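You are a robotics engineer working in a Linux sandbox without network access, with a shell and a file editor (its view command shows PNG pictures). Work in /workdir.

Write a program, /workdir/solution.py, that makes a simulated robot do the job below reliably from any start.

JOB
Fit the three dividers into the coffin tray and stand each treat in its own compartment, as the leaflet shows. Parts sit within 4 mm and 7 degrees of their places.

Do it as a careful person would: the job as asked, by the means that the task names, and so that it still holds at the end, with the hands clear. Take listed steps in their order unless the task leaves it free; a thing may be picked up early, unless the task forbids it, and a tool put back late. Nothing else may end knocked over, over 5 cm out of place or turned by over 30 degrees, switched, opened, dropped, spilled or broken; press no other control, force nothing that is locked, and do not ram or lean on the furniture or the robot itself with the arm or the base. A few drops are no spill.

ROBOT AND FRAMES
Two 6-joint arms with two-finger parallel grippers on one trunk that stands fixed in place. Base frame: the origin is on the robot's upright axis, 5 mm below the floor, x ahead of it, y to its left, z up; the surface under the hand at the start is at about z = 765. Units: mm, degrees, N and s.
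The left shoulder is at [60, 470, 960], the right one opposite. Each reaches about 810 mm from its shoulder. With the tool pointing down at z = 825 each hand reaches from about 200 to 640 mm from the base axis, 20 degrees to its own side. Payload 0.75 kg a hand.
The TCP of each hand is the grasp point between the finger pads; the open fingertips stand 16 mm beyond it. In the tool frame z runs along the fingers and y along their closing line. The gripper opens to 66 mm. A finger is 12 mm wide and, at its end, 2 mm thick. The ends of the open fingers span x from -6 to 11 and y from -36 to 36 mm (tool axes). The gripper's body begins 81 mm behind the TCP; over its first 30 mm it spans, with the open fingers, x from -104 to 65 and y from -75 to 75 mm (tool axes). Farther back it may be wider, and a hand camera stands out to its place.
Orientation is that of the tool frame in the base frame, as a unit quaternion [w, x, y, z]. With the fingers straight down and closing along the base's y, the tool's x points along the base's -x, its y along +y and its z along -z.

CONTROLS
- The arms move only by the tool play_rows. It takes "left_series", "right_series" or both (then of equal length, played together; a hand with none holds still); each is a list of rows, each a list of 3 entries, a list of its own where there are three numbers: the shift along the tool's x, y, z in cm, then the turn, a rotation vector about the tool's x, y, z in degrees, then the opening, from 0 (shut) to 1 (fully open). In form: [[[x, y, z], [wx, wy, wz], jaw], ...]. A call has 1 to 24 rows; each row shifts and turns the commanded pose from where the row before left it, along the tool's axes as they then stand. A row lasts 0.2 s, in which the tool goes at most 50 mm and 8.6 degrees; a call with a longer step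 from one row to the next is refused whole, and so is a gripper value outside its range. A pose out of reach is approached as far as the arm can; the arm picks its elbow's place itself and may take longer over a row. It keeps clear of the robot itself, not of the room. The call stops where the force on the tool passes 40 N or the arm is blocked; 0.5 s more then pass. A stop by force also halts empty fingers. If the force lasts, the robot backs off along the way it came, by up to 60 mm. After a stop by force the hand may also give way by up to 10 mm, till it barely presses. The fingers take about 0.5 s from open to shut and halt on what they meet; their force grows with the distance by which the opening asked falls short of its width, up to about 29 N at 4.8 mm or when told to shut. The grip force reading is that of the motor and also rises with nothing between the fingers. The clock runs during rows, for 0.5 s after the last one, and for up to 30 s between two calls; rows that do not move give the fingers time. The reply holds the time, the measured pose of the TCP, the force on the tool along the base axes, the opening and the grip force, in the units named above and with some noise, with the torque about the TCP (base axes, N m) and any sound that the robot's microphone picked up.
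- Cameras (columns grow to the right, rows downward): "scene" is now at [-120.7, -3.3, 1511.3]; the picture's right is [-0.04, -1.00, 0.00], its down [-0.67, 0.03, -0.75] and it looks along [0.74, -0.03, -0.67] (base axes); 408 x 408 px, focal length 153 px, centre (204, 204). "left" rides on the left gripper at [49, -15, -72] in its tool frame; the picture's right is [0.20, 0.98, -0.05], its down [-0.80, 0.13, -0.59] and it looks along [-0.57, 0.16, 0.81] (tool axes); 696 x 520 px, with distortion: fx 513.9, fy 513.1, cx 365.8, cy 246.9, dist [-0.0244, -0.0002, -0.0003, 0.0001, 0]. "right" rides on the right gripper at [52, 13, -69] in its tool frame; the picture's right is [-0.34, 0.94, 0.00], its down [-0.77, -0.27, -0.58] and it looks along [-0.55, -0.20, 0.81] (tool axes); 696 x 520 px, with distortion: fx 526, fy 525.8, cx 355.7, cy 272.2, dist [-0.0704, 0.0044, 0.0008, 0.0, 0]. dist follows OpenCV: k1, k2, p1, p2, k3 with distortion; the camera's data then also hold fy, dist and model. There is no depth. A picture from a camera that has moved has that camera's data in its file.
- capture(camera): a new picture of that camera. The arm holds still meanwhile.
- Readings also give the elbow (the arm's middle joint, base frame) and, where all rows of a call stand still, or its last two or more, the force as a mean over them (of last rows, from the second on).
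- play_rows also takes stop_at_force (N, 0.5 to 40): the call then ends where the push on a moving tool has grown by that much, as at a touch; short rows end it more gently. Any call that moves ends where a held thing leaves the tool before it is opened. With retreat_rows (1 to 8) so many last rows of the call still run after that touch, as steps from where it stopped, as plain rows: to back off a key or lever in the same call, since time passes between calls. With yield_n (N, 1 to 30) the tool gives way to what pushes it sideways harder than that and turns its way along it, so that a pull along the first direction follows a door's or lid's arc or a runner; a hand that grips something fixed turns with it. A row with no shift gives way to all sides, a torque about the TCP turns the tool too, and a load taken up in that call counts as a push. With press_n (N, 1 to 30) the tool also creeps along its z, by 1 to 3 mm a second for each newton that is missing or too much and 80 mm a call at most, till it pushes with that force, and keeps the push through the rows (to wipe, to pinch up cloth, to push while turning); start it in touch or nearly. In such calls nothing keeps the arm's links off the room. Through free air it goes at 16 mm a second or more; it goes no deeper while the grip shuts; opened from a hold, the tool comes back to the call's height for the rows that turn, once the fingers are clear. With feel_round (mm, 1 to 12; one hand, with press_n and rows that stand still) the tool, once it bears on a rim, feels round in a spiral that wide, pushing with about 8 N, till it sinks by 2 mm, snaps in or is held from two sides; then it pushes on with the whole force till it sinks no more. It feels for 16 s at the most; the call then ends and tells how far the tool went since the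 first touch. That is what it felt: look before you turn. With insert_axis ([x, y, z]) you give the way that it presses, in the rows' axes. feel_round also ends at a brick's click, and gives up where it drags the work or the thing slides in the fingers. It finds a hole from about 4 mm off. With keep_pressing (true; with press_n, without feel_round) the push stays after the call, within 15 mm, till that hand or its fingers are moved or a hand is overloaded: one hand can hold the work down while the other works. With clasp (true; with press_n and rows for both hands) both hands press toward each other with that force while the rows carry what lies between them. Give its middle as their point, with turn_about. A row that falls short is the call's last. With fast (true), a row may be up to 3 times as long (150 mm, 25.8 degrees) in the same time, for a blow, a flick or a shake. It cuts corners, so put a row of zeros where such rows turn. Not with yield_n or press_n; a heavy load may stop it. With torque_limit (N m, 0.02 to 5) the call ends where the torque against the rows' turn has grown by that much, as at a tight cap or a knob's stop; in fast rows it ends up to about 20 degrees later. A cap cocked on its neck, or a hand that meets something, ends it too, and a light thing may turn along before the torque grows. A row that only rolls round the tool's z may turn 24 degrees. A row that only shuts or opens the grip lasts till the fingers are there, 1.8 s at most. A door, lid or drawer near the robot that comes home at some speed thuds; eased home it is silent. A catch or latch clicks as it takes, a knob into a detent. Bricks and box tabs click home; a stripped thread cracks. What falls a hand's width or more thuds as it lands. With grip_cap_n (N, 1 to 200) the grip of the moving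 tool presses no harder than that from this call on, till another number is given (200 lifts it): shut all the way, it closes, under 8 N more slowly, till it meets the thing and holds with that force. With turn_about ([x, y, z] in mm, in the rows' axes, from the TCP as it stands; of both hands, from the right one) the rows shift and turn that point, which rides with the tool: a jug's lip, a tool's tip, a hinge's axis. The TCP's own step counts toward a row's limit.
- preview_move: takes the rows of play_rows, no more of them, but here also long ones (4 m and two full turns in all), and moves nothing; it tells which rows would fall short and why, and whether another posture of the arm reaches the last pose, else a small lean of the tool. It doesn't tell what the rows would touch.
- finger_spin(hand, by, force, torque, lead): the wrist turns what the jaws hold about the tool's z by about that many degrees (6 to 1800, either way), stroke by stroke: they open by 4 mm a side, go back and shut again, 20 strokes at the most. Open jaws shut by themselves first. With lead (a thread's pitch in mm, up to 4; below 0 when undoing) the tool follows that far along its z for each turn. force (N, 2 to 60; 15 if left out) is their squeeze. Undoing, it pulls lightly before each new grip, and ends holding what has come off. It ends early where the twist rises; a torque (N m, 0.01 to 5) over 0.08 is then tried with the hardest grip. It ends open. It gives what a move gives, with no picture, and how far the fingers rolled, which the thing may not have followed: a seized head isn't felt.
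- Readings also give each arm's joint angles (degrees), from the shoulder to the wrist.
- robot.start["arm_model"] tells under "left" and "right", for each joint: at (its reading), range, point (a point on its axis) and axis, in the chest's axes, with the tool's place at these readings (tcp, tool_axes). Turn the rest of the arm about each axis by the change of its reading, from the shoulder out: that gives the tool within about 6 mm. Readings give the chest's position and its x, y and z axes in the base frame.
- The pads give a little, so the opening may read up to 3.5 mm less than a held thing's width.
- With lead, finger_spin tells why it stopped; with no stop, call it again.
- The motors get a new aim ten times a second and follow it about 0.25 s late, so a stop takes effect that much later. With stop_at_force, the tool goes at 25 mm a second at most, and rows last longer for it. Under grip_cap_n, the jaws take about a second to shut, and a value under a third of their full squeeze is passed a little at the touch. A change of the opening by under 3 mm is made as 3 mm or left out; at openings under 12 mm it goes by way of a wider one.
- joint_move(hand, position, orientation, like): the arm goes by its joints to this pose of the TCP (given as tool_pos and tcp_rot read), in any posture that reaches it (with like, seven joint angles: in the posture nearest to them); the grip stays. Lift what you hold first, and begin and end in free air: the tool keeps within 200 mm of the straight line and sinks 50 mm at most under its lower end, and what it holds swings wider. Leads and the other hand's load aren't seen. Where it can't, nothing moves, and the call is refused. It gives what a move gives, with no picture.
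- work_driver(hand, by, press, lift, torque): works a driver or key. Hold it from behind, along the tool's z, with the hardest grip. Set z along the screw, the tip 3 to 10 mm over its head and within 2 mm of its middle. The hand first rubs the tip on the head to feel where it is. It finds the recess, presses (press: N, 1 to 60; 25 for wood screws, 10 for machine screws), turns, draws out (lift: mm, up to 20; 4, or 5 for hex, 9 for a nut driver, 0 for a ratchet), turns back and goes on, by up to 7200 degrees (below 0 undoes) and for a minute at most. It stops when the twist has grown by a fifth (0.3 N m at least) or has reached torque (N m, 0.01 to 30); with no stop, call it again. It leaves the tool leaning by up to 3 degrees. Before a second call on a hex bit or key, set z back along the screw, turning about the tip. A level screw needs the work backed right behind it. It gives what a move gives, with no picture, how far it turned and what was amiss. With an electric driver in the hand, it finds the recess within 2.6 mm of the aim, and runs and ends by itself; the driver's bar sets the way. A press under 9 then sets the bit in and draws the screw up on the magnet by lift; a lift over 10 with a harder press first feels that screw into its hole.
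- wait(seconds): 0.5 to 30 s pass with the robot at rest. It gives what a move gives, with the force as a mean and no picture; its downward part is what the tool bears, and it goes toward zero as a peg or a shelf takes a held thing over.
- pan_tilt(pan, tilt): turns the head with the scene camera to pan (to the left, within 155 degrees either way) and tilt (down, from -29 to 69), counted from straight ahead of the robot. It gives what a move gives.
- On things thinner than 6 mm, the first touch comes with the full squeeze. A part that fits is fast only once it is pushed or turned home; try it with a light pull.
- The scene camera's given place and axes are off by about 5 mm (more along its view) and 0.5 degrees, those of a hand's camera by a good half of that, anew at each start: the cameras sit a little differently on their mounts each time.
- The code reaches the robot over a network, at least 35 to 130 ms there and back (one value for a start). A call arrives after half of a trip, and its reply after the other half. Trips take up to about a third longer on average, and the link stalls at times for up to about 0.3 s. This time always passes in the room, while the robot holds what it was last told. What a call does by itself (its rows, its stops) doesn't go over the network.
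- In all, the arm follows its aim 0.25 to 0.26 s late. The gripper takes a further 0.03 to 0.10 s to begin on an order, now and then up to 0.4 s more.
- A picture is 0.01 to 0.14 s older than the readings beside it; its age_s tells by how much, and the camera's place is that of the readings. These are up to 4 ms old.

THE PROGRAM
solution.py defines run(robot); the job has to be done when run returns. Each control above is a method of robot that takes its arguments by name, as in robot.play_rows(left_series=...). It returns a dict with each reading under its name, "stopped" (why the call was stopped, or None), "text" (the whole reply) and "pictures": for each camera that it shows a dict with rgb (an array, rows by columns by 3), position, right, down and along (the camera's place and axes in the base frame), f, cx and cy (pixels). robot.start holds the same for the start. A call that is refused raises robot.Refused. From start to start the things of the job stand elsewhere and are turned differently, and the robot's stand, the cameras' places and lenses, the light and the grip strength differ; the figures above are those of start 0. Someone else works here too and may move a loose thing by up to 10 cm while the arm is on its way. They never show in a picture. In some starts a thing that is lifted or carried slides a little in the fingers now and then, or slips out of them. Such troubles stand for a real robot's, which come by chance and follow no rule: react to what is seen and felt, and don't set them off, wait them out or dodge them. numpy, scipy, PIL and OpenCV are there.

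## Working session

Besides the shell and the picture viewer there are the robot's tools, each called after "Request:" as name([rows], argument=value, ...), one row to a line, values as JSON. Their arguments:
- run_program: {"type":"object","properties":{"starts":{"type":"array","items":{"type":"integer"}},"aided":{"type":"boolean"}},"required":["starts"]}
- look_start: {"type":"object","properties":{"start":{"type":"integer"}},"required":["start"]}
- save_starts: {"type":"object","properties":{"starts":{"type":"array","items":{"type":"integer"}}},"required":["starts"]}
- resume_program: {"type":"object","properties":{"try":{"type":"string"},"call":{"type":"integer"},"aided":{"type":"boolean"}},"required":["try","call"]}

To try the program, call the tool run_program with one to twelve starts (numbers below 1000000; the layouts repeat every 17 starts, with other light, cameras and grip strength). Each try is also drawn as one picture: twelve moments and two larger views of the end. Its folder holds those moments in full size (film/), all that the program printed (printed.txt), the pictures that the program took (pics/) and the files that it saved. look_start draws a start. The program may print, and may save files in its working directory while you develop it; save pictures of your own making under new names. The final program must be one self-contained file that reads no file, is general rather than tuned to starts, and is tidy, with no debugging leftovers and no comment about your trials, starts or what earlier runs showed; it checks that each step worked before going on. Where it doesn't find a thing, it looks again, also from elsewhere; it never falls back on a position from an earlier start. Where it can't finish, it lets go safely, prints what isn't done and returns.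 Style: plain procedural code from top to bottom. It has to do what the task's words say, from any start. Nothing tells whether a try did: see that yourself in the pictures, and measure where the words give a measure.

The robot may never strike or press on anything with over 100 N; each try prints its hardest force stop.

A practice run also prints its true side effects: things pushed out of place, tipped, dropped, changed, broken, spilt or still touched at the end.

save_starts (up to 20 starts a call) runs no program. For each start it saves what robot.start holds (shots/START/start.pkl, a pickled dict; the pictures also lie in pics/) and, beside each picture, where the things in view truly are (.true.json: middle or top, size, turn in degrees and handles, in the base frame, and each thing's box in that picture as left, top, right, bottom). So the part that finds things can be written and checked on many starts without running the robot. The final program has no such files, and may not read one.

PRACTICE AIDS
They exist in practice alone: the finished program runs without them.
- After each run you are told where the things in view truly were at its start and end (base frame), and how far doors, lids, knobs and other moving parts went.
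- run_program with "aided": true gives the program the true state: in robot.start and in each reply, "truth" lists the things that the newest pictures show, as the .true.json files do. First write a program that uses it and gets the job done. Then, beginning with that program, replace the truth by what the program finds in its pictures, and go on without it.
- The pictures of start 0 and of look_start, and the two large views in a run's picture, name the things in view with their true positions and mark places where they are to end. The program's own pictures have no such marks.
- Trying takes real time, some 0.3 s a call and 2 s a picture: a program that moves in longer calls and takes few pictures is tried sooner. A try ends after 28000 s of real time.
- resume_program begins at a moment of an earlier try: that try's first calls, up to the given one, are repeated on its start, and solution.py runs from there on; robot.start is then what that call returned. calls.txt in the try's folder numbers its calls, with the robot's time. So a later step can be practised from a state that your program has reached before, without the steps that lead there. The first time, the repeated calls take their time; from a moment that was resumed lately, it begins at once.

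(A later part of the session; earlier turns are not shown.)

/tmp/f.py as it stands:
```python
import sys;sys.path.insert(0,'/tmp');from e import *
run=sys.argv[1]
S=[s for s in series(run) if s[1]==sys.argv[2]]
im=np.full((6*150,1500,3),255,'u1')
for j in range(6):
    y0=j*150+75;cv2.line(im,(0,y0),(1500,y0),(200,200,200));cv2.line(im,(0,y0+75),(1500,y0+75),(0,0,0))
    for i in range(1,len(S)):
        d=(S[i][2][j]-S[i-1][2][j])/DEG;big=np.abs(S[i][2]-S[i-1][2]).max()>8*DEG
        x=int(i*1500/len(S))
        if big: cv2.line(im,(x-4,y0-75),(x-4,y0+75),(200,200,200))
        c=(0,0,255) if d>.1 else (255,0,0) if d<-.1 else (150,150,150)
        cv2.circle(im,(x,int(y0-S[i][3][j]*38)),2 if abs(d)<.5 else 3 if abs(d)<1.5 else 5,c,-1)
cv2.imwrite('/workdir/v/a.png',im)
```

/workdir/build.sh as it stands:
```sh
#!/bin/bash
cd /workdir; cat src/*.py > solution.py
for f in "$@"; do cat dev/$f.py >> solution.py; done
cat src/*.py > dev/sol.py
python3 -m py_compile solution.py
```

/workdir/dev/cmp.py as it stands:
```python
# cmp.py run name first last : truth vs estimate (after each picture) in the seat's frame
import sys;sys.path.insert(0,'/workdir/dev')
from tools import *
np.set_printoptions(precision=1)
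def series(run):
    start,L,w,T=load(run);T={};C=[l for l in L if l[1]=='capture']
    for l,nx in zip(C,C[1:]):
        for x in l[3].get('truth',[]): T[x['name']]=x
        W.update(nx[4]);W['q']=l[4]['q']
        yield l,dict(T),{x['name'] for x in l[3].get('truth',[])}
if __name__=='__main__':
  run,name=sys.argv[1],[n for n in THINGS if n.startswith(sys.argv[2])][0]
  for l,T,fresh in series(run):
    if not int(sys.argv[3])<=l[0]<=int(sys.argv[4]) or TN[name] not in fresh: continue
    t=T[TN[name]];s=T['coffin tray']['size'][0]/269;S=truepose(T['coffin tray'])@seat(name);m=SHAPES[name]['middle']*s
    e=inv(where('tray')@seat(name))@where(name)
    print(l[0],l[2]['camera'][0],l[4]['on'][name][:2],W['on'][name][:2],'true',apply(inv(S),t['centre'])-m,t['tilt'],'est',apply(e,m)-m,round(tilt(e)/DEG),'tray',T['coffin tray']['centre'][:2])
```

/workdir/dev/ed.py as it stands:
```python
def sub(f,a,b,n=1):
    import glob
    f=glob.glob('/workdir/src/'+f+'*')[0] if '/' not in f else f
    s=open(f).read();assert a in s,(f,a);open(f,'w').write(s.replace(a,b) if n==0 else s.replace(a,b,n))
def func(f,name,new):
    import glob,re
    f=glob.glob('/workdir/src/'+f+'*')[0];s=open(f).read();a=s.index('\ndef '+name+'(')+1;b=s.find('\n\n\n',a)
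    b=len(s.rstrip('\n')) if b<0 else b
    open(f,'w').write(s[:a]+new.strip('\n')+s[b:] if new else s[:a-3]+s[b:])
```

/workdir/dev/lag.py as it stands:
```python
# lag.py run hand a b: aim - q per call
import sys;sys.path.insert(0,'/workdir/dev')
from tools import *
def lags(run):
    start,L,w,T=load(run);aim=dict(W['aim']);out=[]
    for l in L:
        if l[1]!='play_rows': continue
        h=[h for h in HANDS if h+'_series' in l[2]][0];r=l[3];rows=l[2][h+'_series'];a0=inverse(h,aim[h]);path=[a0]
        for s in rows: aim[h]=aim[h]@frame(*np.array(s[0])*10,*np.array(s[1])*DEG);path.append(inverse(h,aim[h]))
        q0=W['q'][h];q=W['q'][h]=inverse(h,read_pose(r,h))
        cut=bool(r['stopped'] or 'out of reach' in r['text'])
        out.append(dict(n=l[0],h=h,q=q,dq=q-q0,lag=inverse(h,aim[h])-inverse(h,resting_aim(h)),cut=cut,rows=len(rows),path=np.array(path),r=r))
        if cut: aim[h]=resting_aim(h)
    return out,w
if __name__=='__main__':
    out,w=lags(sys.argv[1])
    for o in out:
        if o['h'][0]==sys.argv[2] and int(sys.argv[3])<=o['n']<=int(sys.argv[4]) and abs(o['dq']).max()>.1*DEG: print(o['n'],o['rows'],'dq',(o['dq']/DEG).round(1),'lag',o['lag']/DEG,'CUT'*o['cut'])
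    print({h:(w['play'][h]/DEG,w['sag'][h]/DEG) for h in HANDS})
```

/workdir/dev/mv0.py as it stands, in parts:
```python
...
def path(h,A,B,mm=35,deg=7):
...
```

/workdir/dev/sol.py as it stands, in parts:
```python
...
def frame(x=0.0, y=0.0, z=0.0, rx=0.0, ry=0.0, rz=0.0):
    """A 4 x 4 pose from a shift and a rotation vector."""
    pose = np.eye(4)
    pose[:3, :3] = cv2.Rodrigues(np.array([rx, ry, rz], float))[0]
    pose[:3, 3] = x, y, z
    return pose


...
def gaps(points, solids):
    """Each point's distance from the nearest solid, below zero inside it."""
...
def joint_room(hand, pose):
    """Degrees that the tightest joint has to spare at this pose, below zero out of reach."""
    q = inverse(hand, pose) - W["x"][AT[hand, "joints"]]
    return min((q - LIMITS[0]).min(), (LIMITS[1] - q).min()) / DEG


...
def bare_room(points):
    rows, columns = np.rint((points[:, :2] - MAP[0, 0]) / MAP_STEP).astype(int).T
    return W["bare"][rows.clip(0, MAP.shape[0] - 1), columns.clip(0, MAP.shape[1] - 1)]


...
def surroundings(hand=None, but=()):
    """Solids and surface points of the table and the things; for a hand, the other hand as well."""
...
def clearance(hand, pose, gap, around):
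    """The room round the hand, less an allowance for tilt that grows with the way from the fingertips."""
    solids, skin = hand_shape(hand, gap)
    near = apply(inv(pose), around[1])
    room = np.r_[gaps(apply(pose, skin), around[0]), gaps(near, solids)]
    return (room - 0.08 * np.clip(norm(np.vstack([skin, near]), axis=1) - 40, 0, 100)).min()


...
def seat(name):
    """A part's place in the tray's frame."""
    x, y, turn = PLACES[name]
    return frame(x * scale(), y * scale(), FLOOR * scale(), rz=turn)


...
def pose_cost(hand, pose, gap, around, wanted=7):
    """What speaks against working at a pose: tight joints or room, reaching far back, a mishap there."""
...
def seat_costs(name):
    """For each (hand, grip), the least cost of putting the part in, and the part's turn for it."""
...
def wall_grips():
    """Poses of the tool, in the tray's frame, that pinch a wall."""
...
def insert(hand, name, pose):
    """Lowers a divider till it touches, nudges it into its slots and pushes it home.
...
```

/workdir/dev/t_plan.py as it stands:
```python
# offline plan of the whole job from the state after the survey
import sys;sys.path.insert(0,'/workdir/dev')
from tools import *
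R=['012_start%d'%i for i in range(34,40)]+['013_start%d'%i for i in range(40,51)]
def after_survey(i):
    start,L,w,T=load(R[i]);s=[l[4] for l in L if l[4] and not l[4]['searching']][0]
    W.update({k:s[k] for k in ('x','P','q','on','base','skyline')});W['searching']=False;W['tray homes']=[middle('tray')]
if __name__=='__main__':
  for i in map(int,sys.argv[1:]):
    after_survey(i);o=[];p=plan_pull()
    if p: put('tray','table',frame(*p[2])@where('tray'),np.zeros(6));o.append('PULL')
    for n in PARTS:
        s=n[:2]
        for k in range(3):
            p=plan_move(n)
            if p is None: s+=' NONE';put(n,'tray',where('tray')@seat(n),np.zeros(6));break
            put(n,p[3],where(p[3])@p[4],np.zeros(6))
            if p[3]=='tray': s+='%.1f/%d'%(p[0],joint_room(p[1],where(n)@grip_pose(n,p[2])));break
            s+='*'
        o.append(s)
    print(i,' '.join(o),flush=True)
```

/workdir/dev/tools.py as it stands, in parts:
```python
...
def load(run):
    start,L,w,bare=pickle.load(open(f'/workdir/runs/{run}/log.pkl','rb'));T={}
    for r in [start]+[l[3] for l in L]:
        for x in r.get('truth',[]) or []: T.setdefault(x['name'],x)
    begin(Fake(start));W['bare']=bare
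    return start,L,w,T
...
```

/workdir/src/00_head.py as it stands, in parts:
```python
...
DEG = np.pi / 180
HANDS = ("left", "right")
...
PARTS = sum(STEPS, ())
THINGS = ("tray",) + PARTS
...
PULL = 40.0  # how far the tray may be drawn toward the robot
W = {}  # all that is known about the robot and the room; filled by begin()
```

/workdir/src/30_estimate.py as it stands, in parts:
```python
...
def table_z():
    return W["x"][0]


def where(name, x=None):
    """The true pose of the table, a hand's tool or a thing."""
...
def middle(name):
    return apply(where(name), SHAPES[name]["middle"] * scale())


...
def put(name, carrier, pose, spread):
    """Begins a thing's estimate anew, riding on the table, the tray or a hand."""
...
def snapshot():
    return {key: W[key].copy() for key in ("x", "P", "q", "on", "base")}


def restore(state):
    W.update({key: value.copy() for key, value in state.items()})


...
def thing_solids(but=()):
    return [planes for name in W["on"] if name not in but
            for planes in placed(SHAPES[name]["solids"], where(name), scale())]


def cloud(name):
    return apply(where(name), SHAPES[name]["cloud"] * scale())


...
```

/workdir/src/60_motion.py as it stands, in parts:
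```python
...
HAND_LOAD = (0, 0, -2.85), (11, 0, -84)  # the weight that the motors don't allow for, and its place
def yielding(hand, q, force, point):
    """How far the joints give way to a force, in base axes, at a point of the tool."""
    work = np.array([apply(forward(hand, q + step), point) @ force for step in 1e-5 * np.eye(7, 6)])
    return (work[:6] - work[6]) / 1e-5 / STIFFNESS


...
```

```bash
cd /workdir && cat > /tmp/e1.py <<'EOF'
import sys;sys.path.insert(0,'/workdir/dev')
from ed import *
func('70','plan_pull','''
def filling_cost(tray):
    """How hard the farthest places, as far as they are empty, would be to fill with the tray there."""
    state, cost = snapshot(), 0
    put("tray", "table", tray, np.zeros(6))
    for name in PARTS:
        if name in ("ghost", "cupcake", "pumpkin") and W["on"][name] != "tray":
            cost += min([(30, 0), *seat_costs(name).values()])[0]
        put(name, "tray", tray @ seat(name), np.zeros(6))
    restore(state)
    return cost


def plan_pull():
    """The hand, grip and shift to draw the tray nearer, if its far places are too hard to reach."""
    tray, rim = where("tray"), cloud("tray")
    costs = [(filling_cost(tray), np.zeros(3))]
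    if costs[0][0] < 7:
        return None
    others = thing_solids([name for name in THINGS if "tray" in (name, W["on"][name])])
    for home, way in product(W["tray homes"], np.arange(120, 241, 20) * DEG):
        shift = (home - middle("tray")) * [1, 1, 0] + PULL * np.array([np.cos(way), np.sin(way), 0])
        on_cloth = np.sum(bare_room(rim + shift) < 8) <= np.sum(bare_room(rim) < 8)
        if on_cloth and gaps(np.vstack([rim + shift / 2, rim + shift]), others).min() > 15:
            costs.append((filling_cost(frame(*shift) @ tray) + (norm(shift) / 30) ** 2, shift))
    shift = min(costs, key=lambda entry: entry[0])[1]
    around, plans = surroundings(), []
    for hand, grip in product(HANDS, wall_grips() if shift.any() else ()):
        lever = np.cross((tray @ grip - tray)[:3, 3], shift)[2] / norm(shift)
        if joint_room(hand, frame(*shift) @ tray @ grip) > 2:
            plans.append((pose_cost(hand, tray @ grip, 30, around) + (lever / 50) ** 2, hand, grip, shift))
    best = min(plans, key=lambda plan: plan[0], default=(np.inf,))
    return best[1:] if best[0] < np.inf else None
''')
EOF
python3 /tmp/e1.py && ./build.sh hooks trace && OMP_NUM_THREADS=1 python3 dev/t_plan.py 6 13 16
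```

```text
6 lo1.6/22 sh1.5/13 mi*1.4/13 gh*0.9/16 ma*0.2/19 cu5.4/6 br1.6/11 pu0.0/21
13 lo0.9/13 sh*1.1/14 mi1.2/14 gh*0.2/19 ma*0.1/17 cu10.1/4 br1.1/14 pu1.0/14
16 lo0.7/16 sh*1.0/12 mi*1.7/12 gh*0.9/14 ma*0.5/19 cu5.1/6 br1.3/10 pu0.1/20
```

Request:
run_program(starts=[44,46,47,48,49], aided=true)

```text
start 44: the program ran to its end; ended at 731 s after 454 calls; force stops 0; side effects: none; picture: runs/014_start44/film.png
truly, at the start (base frame, mm): coffin tray middle [487.0, 73.0, 784.0], turned -87.0 degrees; long cross divider middle [557.0, 293.0, 789.0], turned -175.0 degrees; short cross divider middle [550.0, 379.0, 789.0], turned -175.0 degrees; middle divider middle [554.0, 336.0, 789.0], turned -175.0 degrees; meringue ghost middle [511.0, -238.0, 801.0], turned -84.0 degrees; lime marshmallow middle [386.0, -135.0, 794.0], turned 65.0 degrees; mini cupcake middle [522.0, -167.0, 800.0], turned -135.0 degrees; cobweb brownie middle [465.0, -209.0, 791.0], turned -111.0 degrees; pumpkin cake middle [367.0, -236.0, 796.0], turned 29.0 degrees; white serving slab middle [456.0, -192.0, 772.0], turned -96.0 degrees
truly, at the end (base frame, mm): coffin tray middle [486.0, 73.0, 784.0], turned -88.0 degrees; long cross divider middle [484.0, 127.0, 792.0], turned -178.0 degrees; short cross divider middle [487.0, 32.0, 792.0], turned -178.0 degrees; middle divider middle [485.0, 111.0, 792.0], turned -88.0 degrees; meringue ghost middle [511.0, 164.0, 802.0], turned -88.0 degrees; lime marshmallow middle [452.0, 162.0, 795.0], turned 113.0 degrees; mini cupcake middle [517.0, 79.0, 801.0], turned 19.0 degrees; cobweb brownie middle [454.0, 77.0, 792.0], turned -152.0 degrees; pumpkin cake middle [490.0, -11.0, 797.0], turned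 -12.0 degrees; divider holder middle [553.0, 337.0, 775.0], turned -85.0 degrees; pizza box lid middle [562.0, 661.0, 808.0], turned to -0.0 degrees (shut 0.0, open 125.0); pizza box middle [545.0, 660.0, 789.0], turned 91.0 degrees; white serving slab middle [456.0, -192.0, 772.0], turned -96.0 degrees
truly, parts that move: pizza box lid turns from 0 (shut) to 125 (open) degrees: -0 at the start, -0 to -0 on the way, -0 at the end; straw box flap turns from 0 (shut) to 88 (open) degrees: 0 at the start, 0 to 0 on the way, 0 at the end
0-31 survey True
All dividers and treats are in place.
VERDICT OK lon 0.8/0/0 sho 0.8/0/0 mid 1.2/0/0 gho 2.6/0/0 mar 1.1/0/0 cup 0.8/0/0 bro 0.7/0/0 pum 3.2/0/0
cpu 56 calls 454

start 46: the program ran to its end; ended at 1006 s after 642 calls; force stops 0; side effects: none; picture: runs/014_start46/film.png
truly, at the start (base frame, mm): coffin tray middle [563.0, -16.0, 779.0], turned -107.0 degrees; long cross divider middle [529.0, 194.0, 784.0], turned 157.0 degrees; short cross divider middle [563.0, 275.0, 784.0], turned 157.0 degrees; middle divider middle [546.0, 234.0, 784.0], turned 157.0 degrees; meringue ghost middle [480.0, -335.0, 796.0], turned -173.0 degrees; lime marshmallow middle [369.0, -218.0, 788.0], turned 103.0 degrees; mini cupcake middle [530.0, -258.0, 794.0], turned -3.0 degrees; cobweb brownie middle [451.0, -271.0, 785.0], turned -107.0 degrees; pumpkin cake middle [368.0, -281.0, 790.0], turned 56.0 degrees; white serving slab middle [432.0, -277.0, 766.0], turned -103.0 degrees; divider holder middle [546.0, 234.0, 769.0], turned -113.0 degrees
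truly, at the end (base frame, mm): coffin tray middle [535.0, 22.0, 779.0], turned -106.0 degrees; long cross divider middle [551.0, 74.0, 787.0], turned 164.0 degrees; short cross divider middle [524.0, -17.0, 787.0], turned 164.0 degrees; middle divider middle [547.0, 59.0, 787.0], turned -107.0 degrees; meringue ghost middle [592.0, 99.0, 797.0], turned -107.0 degrees; lime marshmallow middle [532.0, 116.0, 790.0], turned -20.0 degrees; mini cupcake middle [568.0, 17.0, 796.0], turned -19.0 degrees; cobweb brownie middle [505.0, 36.0, 787.0], turned -169.0 degrees; pumpkin cake middle [512.0, -61.0, 792.0], turned -5.0 degrees; white serving slab middle [432.0, -277.0, 766.0], turned -103.0 degrees; divider holder middle [548.0, 237.0, 769.0], turned -112.0 degrees
truly, parts that move: pizza box lid turns from 0 (shut) to 125 (open) degrees: -0 at the start, -0 to -0 on the way, -0 at the end; straw box flap turns from 0 (shut) to 88 (open) degrees: 0 at the start, 0 to 0 on the way, 0 at the end
0-30 survey True
34-34 pull l [-30.8  25.9]
239-259 INSERT FAILED mid
261-261 other dest table
All dividers and treats are in place.
VERDICT OK lon 1.2/0/0 sho 1.3/0/0 mid 2.0/1/0 gho 2.7/1/0 mar 2.3/0/0 cup 1.5/0/0 bro 0.9/0/0 pum 2.0/0/0
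cpu 75 calls 642

start 47: the program ran to its end; ended at 804 s after 461 calls; force stops 0; side effects: none; picture: runs/014_start47/film.png
truly, at the start (base frame, mm): coffin tray middle [544.0, 13.0, 786.0], turned -74.0 degrees; long cross divider middle [438.0, 213.0, 791.0], turned 159.0 degrees; short cross divider middle [471.0, 297.0, 791.0], turned 159.0 degrees; middle divider middle [454.0, 255.0, 791.0], turned 159.0 degrees; meringue ghost middle [511.0, -194.0, 803.0], turned -174.0 degrees; lime marshmallow middle [661.0, -260.0, 795.0], turned -44.0 degrees; mini cupcake middle [569.0, -242.0, 801.0], turned -100.0 degrees; cobweb brownie middle [637.0, -179.0, 792.0], turned 80.0 degrees; pumpkin cake middle [510.0, -264.0, 798.0], turned -59.0 degrees; divider holder middle [454.0, 255.0, 776.0], turned -111.0 degrees
truly, at the end (base frame, mm): coffin tray middle [510.0, 4.0, 786.0], turned -74.0 degrees; long cross divider middle [496.0, 58.0, 794.0], turned 16.0 degrees; short cross divider middle [522.0, -37.0, 794.0], turned 16.0 degrees; middle divider middle [500.0, 42.0, 794.0], turned -75.0 degrees; meringue ghost middle [515.0, 101.0, 805.0], turned -74.0 degrees; lime marshmallow middle [454.0, 86.0, 798.0], turned -13.0 degrees; mini cupcake middle [541.0, 20.0, 804.0], turned 173.0 degrees; cobweb brownie middle [476.0, 2.0, 794.0], turned 81.0 degrees; pumpkin cake middle [535.0, -84.0, 800.0], turned -13.0 degrees; pizza box lid middle [458.0, 610.0, 805.0], turned to -0.0 degrees (shut 0.0, open 125.0); pizza box middle [443.0, 606.0, 788.0], turned 104.0 degrees; divider holder middle [454.0, 255.0, 776.0], turned -111.0 degrees
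truly, parts that move: pizza box lid turns from 0 (shut) to 125 (open) degrees: -0 at the start, -0 to -0 on the way, -0 at the end; straw box flap turns from 0 (shut) to 88 (open) degrees: 0 at the start, 0 to 0 on the way, 0 at the end
0-32 survey True
36-36 pull l [-37.  -13.8]
370-376 cup>tray 0.74
All dividers and treats are in place.
VERDICT OK lon 1.6/0/0 sho 0.8/0/0 mid 1.3/0/0 gho 1.5/0/0 mar 1.5/0/0 cup 2.1/0/0 bro 2.3/0/0 pum 1.1/0/0
cpu 58 calls 461

start 48: the program ran to its end; ended at 815 s after 481 calls; force stops 0; side effects: none; picture: runs/014_start48/film.png
truly, at the start (base frame, mm): coffin tray middle [574.0, -24.0, 783.0], turned -81.0 degrees; long cross divider middle [503.0, 169.0, 788.0], turned -177.0 degrees; short cross divider middle [484.0, 258.0, 788.0], turned -177.0 degrees; middle divider middle [500.0, 214.0, 788.0], turned -177.0 degrees; meringue ghost middle [637.0, -317.0, 800.0], turned 84.0 degrees; lime marshmallow middle [510.0, -354.0, 793.0], turned -61.0 degrees; mini cupcake middle [650.0, -252.0, 799.0], turned 167.0 degrees; cobweb brownie middle [591.0, -280.0, 790.0], turned 98.0 degrees; pumpkin cake middle [512.0, -265.0, 795.0], turned -127.0 degrees; divider holder middle [500.0, 214.0, 773.0], turned -87.0 degrees; white serving slab middle [574.0, -298.0, 770.0], turned -83.0 degrees
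truly, at the end (base frame, mm): coffin tray middle [537.0, -35.0, 783.0], turned -81.0 degrees; long cross divider middle [528.0, 20.0, 792.0], turned -171.0 degrees; short cross divider middle [543.0, -77.0, 792.0], turned 9.0 degrees; middle divider middle [530.0, 4.0, 792.0], turned -81.0 degrees; meringue ghost middle [555.0, 61.0, 802.0], turned -82.0 degrees; lime marshmallow middle [493.0, 52.0, 795.0], turned -54.0 degrees; mini cupcake middle [568.0, -26.0, 801.0], turned 131.0 degrees; cobweb brownie middle [504.0, -36.0, 792.0], turned 136.0 degrees; pumpkin cake middle [552.0, -122.0, 797.0], turned -74.0 degrees; pizza box lid middle [465.0, 566.0, 804.0], turned to -0.0 degrees (shut 0.0, open 125.0); pizza box middle [450.0, 562.0, 786.0], turned 105.0 degrees; white serving slab middle [574.0, -298.0, 770.0], turned -83.0 degrees; divider holder middle [500.0, 216.0, 773.0], turned -87.0 degrees
truly, parts that move: pizza box lid turns from 0 (shut) to 125 (open) degrees: -0 at the start, -0 to -0 on the way, -0 at the end; straw box flap turns from 0 (shut) to 88 (open) degrees: 0 at the start, 0 to 0 on the way, 0 at the end
0-30 survey True
34-34 pull l [-37.7 -13.6]
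All dividers and treats are in place.
VERDICT OK lon 0.8/0/0 sho 1.1/0/0 mid 1.6/0/0 gho 1.5/0/0 mar 2.1/0/0 cup 1.7/0/0 bro 1.3/0/0 pum 2.6/0/0
cpu 59 calls 481

start 49: the program ran to its end; ended at 808 s after 497 calls; force stops 0; side effects: none; picture: runs/014_start49/film.png
truly, at the start (base frame, mm): coffin tray middle [472.0, -125.0, 777.0], turned -87.0 degrees; long cross divider middle [482.0, 53.0, 781.0], turned -171.0 degrees; short cross divider middle [469.0, 139.0, 781.0], turned -171.0 degrees; middle divider middle [475.0, 96.0, 781.0], turned -171.0 degrees; meringue ghost middle [479.0, -325.0, 793.0], turned -99.0 degrees; lime marshmallow middle [346.0, -374.0, 786.0], turned -3.0 degrees; mini cupcake middle [379.0, -306.0, 792.0], turned 99.0 degrees; cobweb brownie middle [406.0, -369.0, 783.0], turned 104.0 degrees; pumpkin cake middle [468.0, -398.0, 788.0], turned 15.0 degrees; white serving slab middle [425.0, -362.0, 763.0], turned -100.0 degrees; divider holder middle [475.0, 96.0, 767.0], turned -81.0 degrees; sweets board leaflet middle [724.0, -226.0, 903.0], turned -94.0 degrees
truly, at the end (base frame, mm): coffin tray middle [470.0, -121.0, 777.0], turned -88.0 degrees; long cross divider middle [469.0, -67.0, 784.0], turned -179.0 degrees; short cross divider middle [470.0, -162.0, 784.0], turned 1.0 degrees; middle divider middle [469.0, -83.0, 784.0], turned -89.0 degrees; meringue ghost middle [499.0, -30.0, 795.0], turned -88.0 degrees; lime marshmallow middle [436.0, -31.0, 788.0], turned 119.0 degrees; mini cupcake middle [501.0, -116.0, 793.0], turned -18.0 degrees; cobweb brownie middle [438.0, -117.0, 784.0], turned 105.0 degrees; pumpkin cake middle [472.0, -209.0, 790.0], turned 151.0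 degrees; white serving slab middle [425.0, -362.0, 763.0], turned -100.0 degrees; pizza box lid middle [592.0, 459.0, 796.0], turned to -0.0 degrees (shut 0.0, open 125.0); pizza box middle [576.0, 460.0, 778.0], turned 88.0 degrees
truly, parts that move: pizza box lid turns from 0 (shut) to 125 (open) degrees: -0 at the start, -0 to -0 on the way, -0 at the end; straw box flap turns from 0 (shut) to 88 (open) degrees: 0 at the start, 0 to 0 on the way, 0 at the end
0-32 survey True
53-107 INSERT FAILED lon
109-109 other dest tray
All dividers and treats are in place.
VERDICT OK lon 1.0/1/0 sho 1.6/0/0 mid 0.9/0/0 gho 1.4/0/0 mar 1.3/0/0 cup 1.4/0/0 bro 0.4/0/0 pum 1.2/0/0
cpu 63 calls 497
```

```bash
cd /workdir && cp -r src bak/src_014; cat > /tmp/t.py <<'EOF'
import sys;sys.path.insert(0,'/workdir/dev')
from lag import *
np.set_printoptions(precision=0)
out,w=lags('013_start49');start,L,_,T=load('013_start49');W.update(L[204][4])
n='middle divider'
for o in out:
    if 200<=o['n']<=202:
        for q in o['path'][1::3]:
            W['q']['left']=q+yielding('left',q,*HAND_LOAD)
            print(o['n'],where('left')[:3,3],'low %.0f'%(cloud(n)[:,2].min()-table_z()),'gap to tray %.0f'%gaps(cloud(n),thing_solids([n])).min(),'hand %.0f'%clearance('left',where('left'),4,surroundings(but=[n])))
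for i in range(194,205): print(i+1,[x for x in L[i][3].get('text','').split('\n') if x.startswith('time') or 'sound' in x or 'heard' in x],end=' ')
EOF
python3 /tmp/t.py; echo; grep lon runs/014_start49/notes.txt | paste -sd'|' | cut -c1-900; grep mid runs/014_start46/notes.txt | paste -sd'|' | cut -c1-600; cat dev/budget.py | head -30; python3 dev/budget.py 014_start44 014_start46 014_start47 014_start48 014_start49
```

```text
200 [464.  92. 815.] low 23 gap to tray 33 hand 39
200 [464.  93. 834.] low 41 gap to tray 33 hand 56
201 [464.  92. 849.] low 57 gap to tray 33 hand 61
201 [459.  91. 862.] low 69 gap to tray 36 hand 63
201 [452.  86. 862.] low 70 gap to tray 36 hand 61
201 [442.  78. 862.] low 69 gap to tray 36 hand 54
201 [428.  67. 862.] low 68 gap to tray 35 hand 49
201 [413.  55. 862.] low 68 gap to tray 34 hand 50
201 [396.  41. 856.] low 62 gap to tray 29 hand 46
201 [380.  27. 851.] low 56 gap to tray 16 hand 41
202 [365.  15. 851.] low 57 gap to tray 17 hand 41
202 [353.   4. 851.] low 58 gap to tray 23 hand 42
202 [344.  -4. 851.] low 59 gap to tray 28 hand 44
202 [339.  -8. 851.] low 59 gap to tray 33 hand 42
202 [340.  -5. 829.] low 36 gap to tray 32 hand 40
195 ['time: 310.7'] 196 ['time: 312.7'] 197 ['time: 313.7'] 198 ['time: 314.6'] 199 ['time: 316.2'] 200 ['time: 318.0'] 201 ['time: 323.4'] 202 ['time: 326.8'] 203 ['time: 331.5'] 204 ['time: 332.4'] 205 [] 
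#36 lon 2.8 r (0, -30, 40) tray|#62 lon [-0.5] [-2.9 -2.5] [26.5 23.8]|#65 lon [-0.6] [-2.7 -1.9] [26.3 23.7]|#68 lon [-0.6] [-1.8 -1.4] [25.9 23.8]|#71 lon [-1.1] [-0.4 -0.3] [26.  23.2]|#78 lon [-0.9] [-4.  -3.5] [26.9 23.8]|#81 lon [-1.] [-3. -3.] [26.3 24. ]|#84 lon [-1.2] [-2.  -2.2] [26.  23.6]|#87 lon [-1.3] [-1.2 -1.9] [25.4 24.2]|#98 lon [-0.7] [-2.2 -2. ] [25.9 24.3]|#101 lon [-0.8] [-1.7 -1.9] [26.  24.1]|#104 lon [-1.] [-1.1 -1.8] [25.8 23.9]|#107 lon [-0.7] [ 0.4 -1.1] [20.4 24.3]|#121 lon [-0.1] [1. 1.] [25.2 24.4]|#124 lon [0.8] [-0.8 -0.2] [21.2 20.7]|#128 lon [0.8] [-0.5 -0.6] [6.8 7.3]|#131 lon [0.3] [-1.1 -1. ] [0.5 0.2]|#137 lon misfit 0.07
#190 mid 7.5 l (180, 0, -16) table|#221 mid misfit inf|#225 mid 2.9 r (180, 35, 40) tray|#247 mid [-0.] [0.6 0.5] [27.7 27.5]|#250 mid [-1.1] [0.8 0.9] [16.  15.9]|#253 mid [-1.6] [1.  0.8] [17.5 13.1]|#256 mid [-0.5] [1.4 1.1] [24.   3.2]|#259 mid [-0.3] [1.5 1. ] [24.4  2.9]|#282 mid misfit inf|#286 mid 6.1 r (0, -35, 32) tray|#315 mid [0.3] [-0.3 -1. ] [25.7 26.1]|#318 mid [0.1] [-0.7 -0.9] [12.7 14.2]|#321 mid [-1.5] [ 0.6 -0.4] [-0.4  0.1]|#327 mid misfit 0.38
import sys;sys.path.insert(0,'/workdir/dev')
from cmp import *
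for run in sys.argv[1:]:
    last={};stage={};done=set()
    for l,T,fresh in series(run):
        for name in TREATS:
            if name not in W['on'] or name not in l[4]['on'] or TN[name] not in fresh or name in done: continue
            t=T[TN[name]];s=T['coffin tray']['size'][0]/269;x,y,_=PLACES[name];S=truepose(T['coffin tray'])@frame(x*s,y*s,FLOOR*s);m=SHAPES[name]['middle']*s
            tr=apply(inv(S),t['centre'])-m;e=apply(inv(where('tray')@seat(name))@where(name),m)-m
            if W['on'][name] in HANDS and l[4]['on'][name] in HANDS: last[name]=(e-tr,t['tilt'],(inv(where('tray'))@where(W['on'][name]))[:2,1]);stage[name]=0
            elif l[4]['on'][name]=='tray' and name in stage:
                stage[name]+=1
                if stage[name]==2: print(run[-3:],name[:3],'held est-true',*last[name],'| final true',tr[:2],'est-true',e-tr,'scale %.3f'%(scale()/s));done.add(name)
t44 gho held est-true [ 0.6  1.2 -0.5] 0 [0.9 0.5] | final true [-0.8 -2.4] est-true [-0.1  1.4 -0.1] scale 1.001
t44 mar held est-true [-0.   0.2  0. ] 2 [-1.   0.3] | final true [-0.8 -0.3] est-true [-0.1  0.6  0.5] scale 1.001
t44 cup held est-true [-0.3 -0.6 -0.1] 1 [-1.   0.3] | final true [ 0.1 -0.4] est-true [ 0.1  1.7 -0.5] scale 1.001
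t44 bro held est-true [-1.  -0.1 -2. ] 1 [-0.9 -0.5] | final true [-0.1 -0.2] est-true [0.5 0.2 0.2] scale 1.001
t44 pum held est-true [ 0.3 -0.3 -1.2] 0 [-0.7 -0.7] | final true [-2.9  1.1] est-true [ 0.8  0.3 -0.5] scale 1.001
t46 gho held est-true [ 0.3 -1.3 -1.5] 2 [-1.   0.3] | final true [0.5 2.6] est-true [ 0.2 -1.3  0.1] scale 0.998
t46 mar held est-true [ 0.3 -1.8 -0.3] 1 [-0.9  0.5] | final true [0.7 2.1] est-true [-0.1 -1.   0.8] scale 0.998
t46 cup held est-true [-0.3 -0.1  0.4] 1 [-1.  0.] | final true [0.8 1.1] est-true [-1.3 -0.   0. ] scale 0.998
t46 bro held est-true [ 0.6 -0.7 -0.9] 0 [-0.9 -0.5] | final true [-0.1 -0.7] est-true [1.  0.  0.3] scale 0.998
t46 pum held est-true [ 0.9  0.6 -1.5] 1 [-0.5 -0.9] | final true [-1.8  0.8] est-true [ 0.6 -0.2 -0.2] scale 0.998
t47 gho held est-true [ 0.7 -0.7  0. ] 1 [-0.9  0.5] | final true [ 1.3 -0.4] est-true [ 0.2 -1.3  0.3] scale 0.999
t47 mar held est-true [ 0.7 -1.1  1.3] 0 [-0.5 -0.9] | final true [-1.1  0.7] est-true [-0.1 -0.8  0.5] scale 0.999
t47 cup held est-true [-0.1 -0.6 -0. ] 1 [-1.  0.] | final true [-1.6  1.2] est-true [-1.1 -0.1  0.2] scale 0.999
t47 bro held est-true [-0.3 -0.  -1.3] 1 [-1.  -0.3] | final true [-2.2 -0.2] est-true [0.2 0.6 0.2] scale 1.000
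t47 pum held est-true [ 0.8 -0.4 -1. ] 1 [-0.9 -0.5] | final true [ 0.7 -0.2] est-true [-0.1  0.2 -0.3] scale 1.000
t48 gho held est-true [ 0.1 -1.1 -0.7] 1 [-0.9  0.5] | final true [0.8 1. ] est-true [-0.3 -1.1 -0.2] scale 1.000
t48 mar held est-true [-0.  -1.3  1. ] 0 [-0.5 -0.9] | final true [0. 2.] est-true [-0.3 -0.6  0.3] scale 1.000
t48 cup held est-true [-0.8  0.5 -0.1] 1 [-1. -0.] | final true [ 1.2 -0.8] est-true [-0.7 -0.4  0.2] scale 1.000
t48 bro held est-true [-0.2 -0.6 -1.2] 1 [-0.9 -0.5] | final true [1.1 0.1] est-true [-0.3 -0.3  0.2] scale 1.000
t48 pum held est-true [-0.1  0.2 -0.8] 1 [-0.7 -0.7] | final true [-2.2  1.2] est-true [ 0.3 -0.3 -0.3] scale 1.000
t49 gho held est-true [-0.9 -0.4 -0.3] 1 [-0.8 -0.5] | final true [0.  1.3] est-true [-0.5 -1.  -0.4] scale 0.997
t49 mar held est-true [ 0.1 -0.6  1.5] 1 [-1.  0.] | final true [-1.2  1. ] est-true [ 0.6 -1.3  0.5] scale 0.997
t49 cup held est-true [-0.2 -0.1  1.7] 1 [1. 0.] | final true [ 1.2 -0.7] est-true [-0.2  1.1  1. ] scale 0.997
t49 bro held est-true [1.4 0.5 0.7] 2 [-1. -0.] | final true [-0.  0.] est-true [ 0.5 -0.3  1.6] scale 0.997
t49 pum held est-true [-0.2  0.7  0.5] 1 [-0.3  1. ] | final true [ 0.4 -1.1] est-true [ 0.5  0.5 -0. ] scale 0.996
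```

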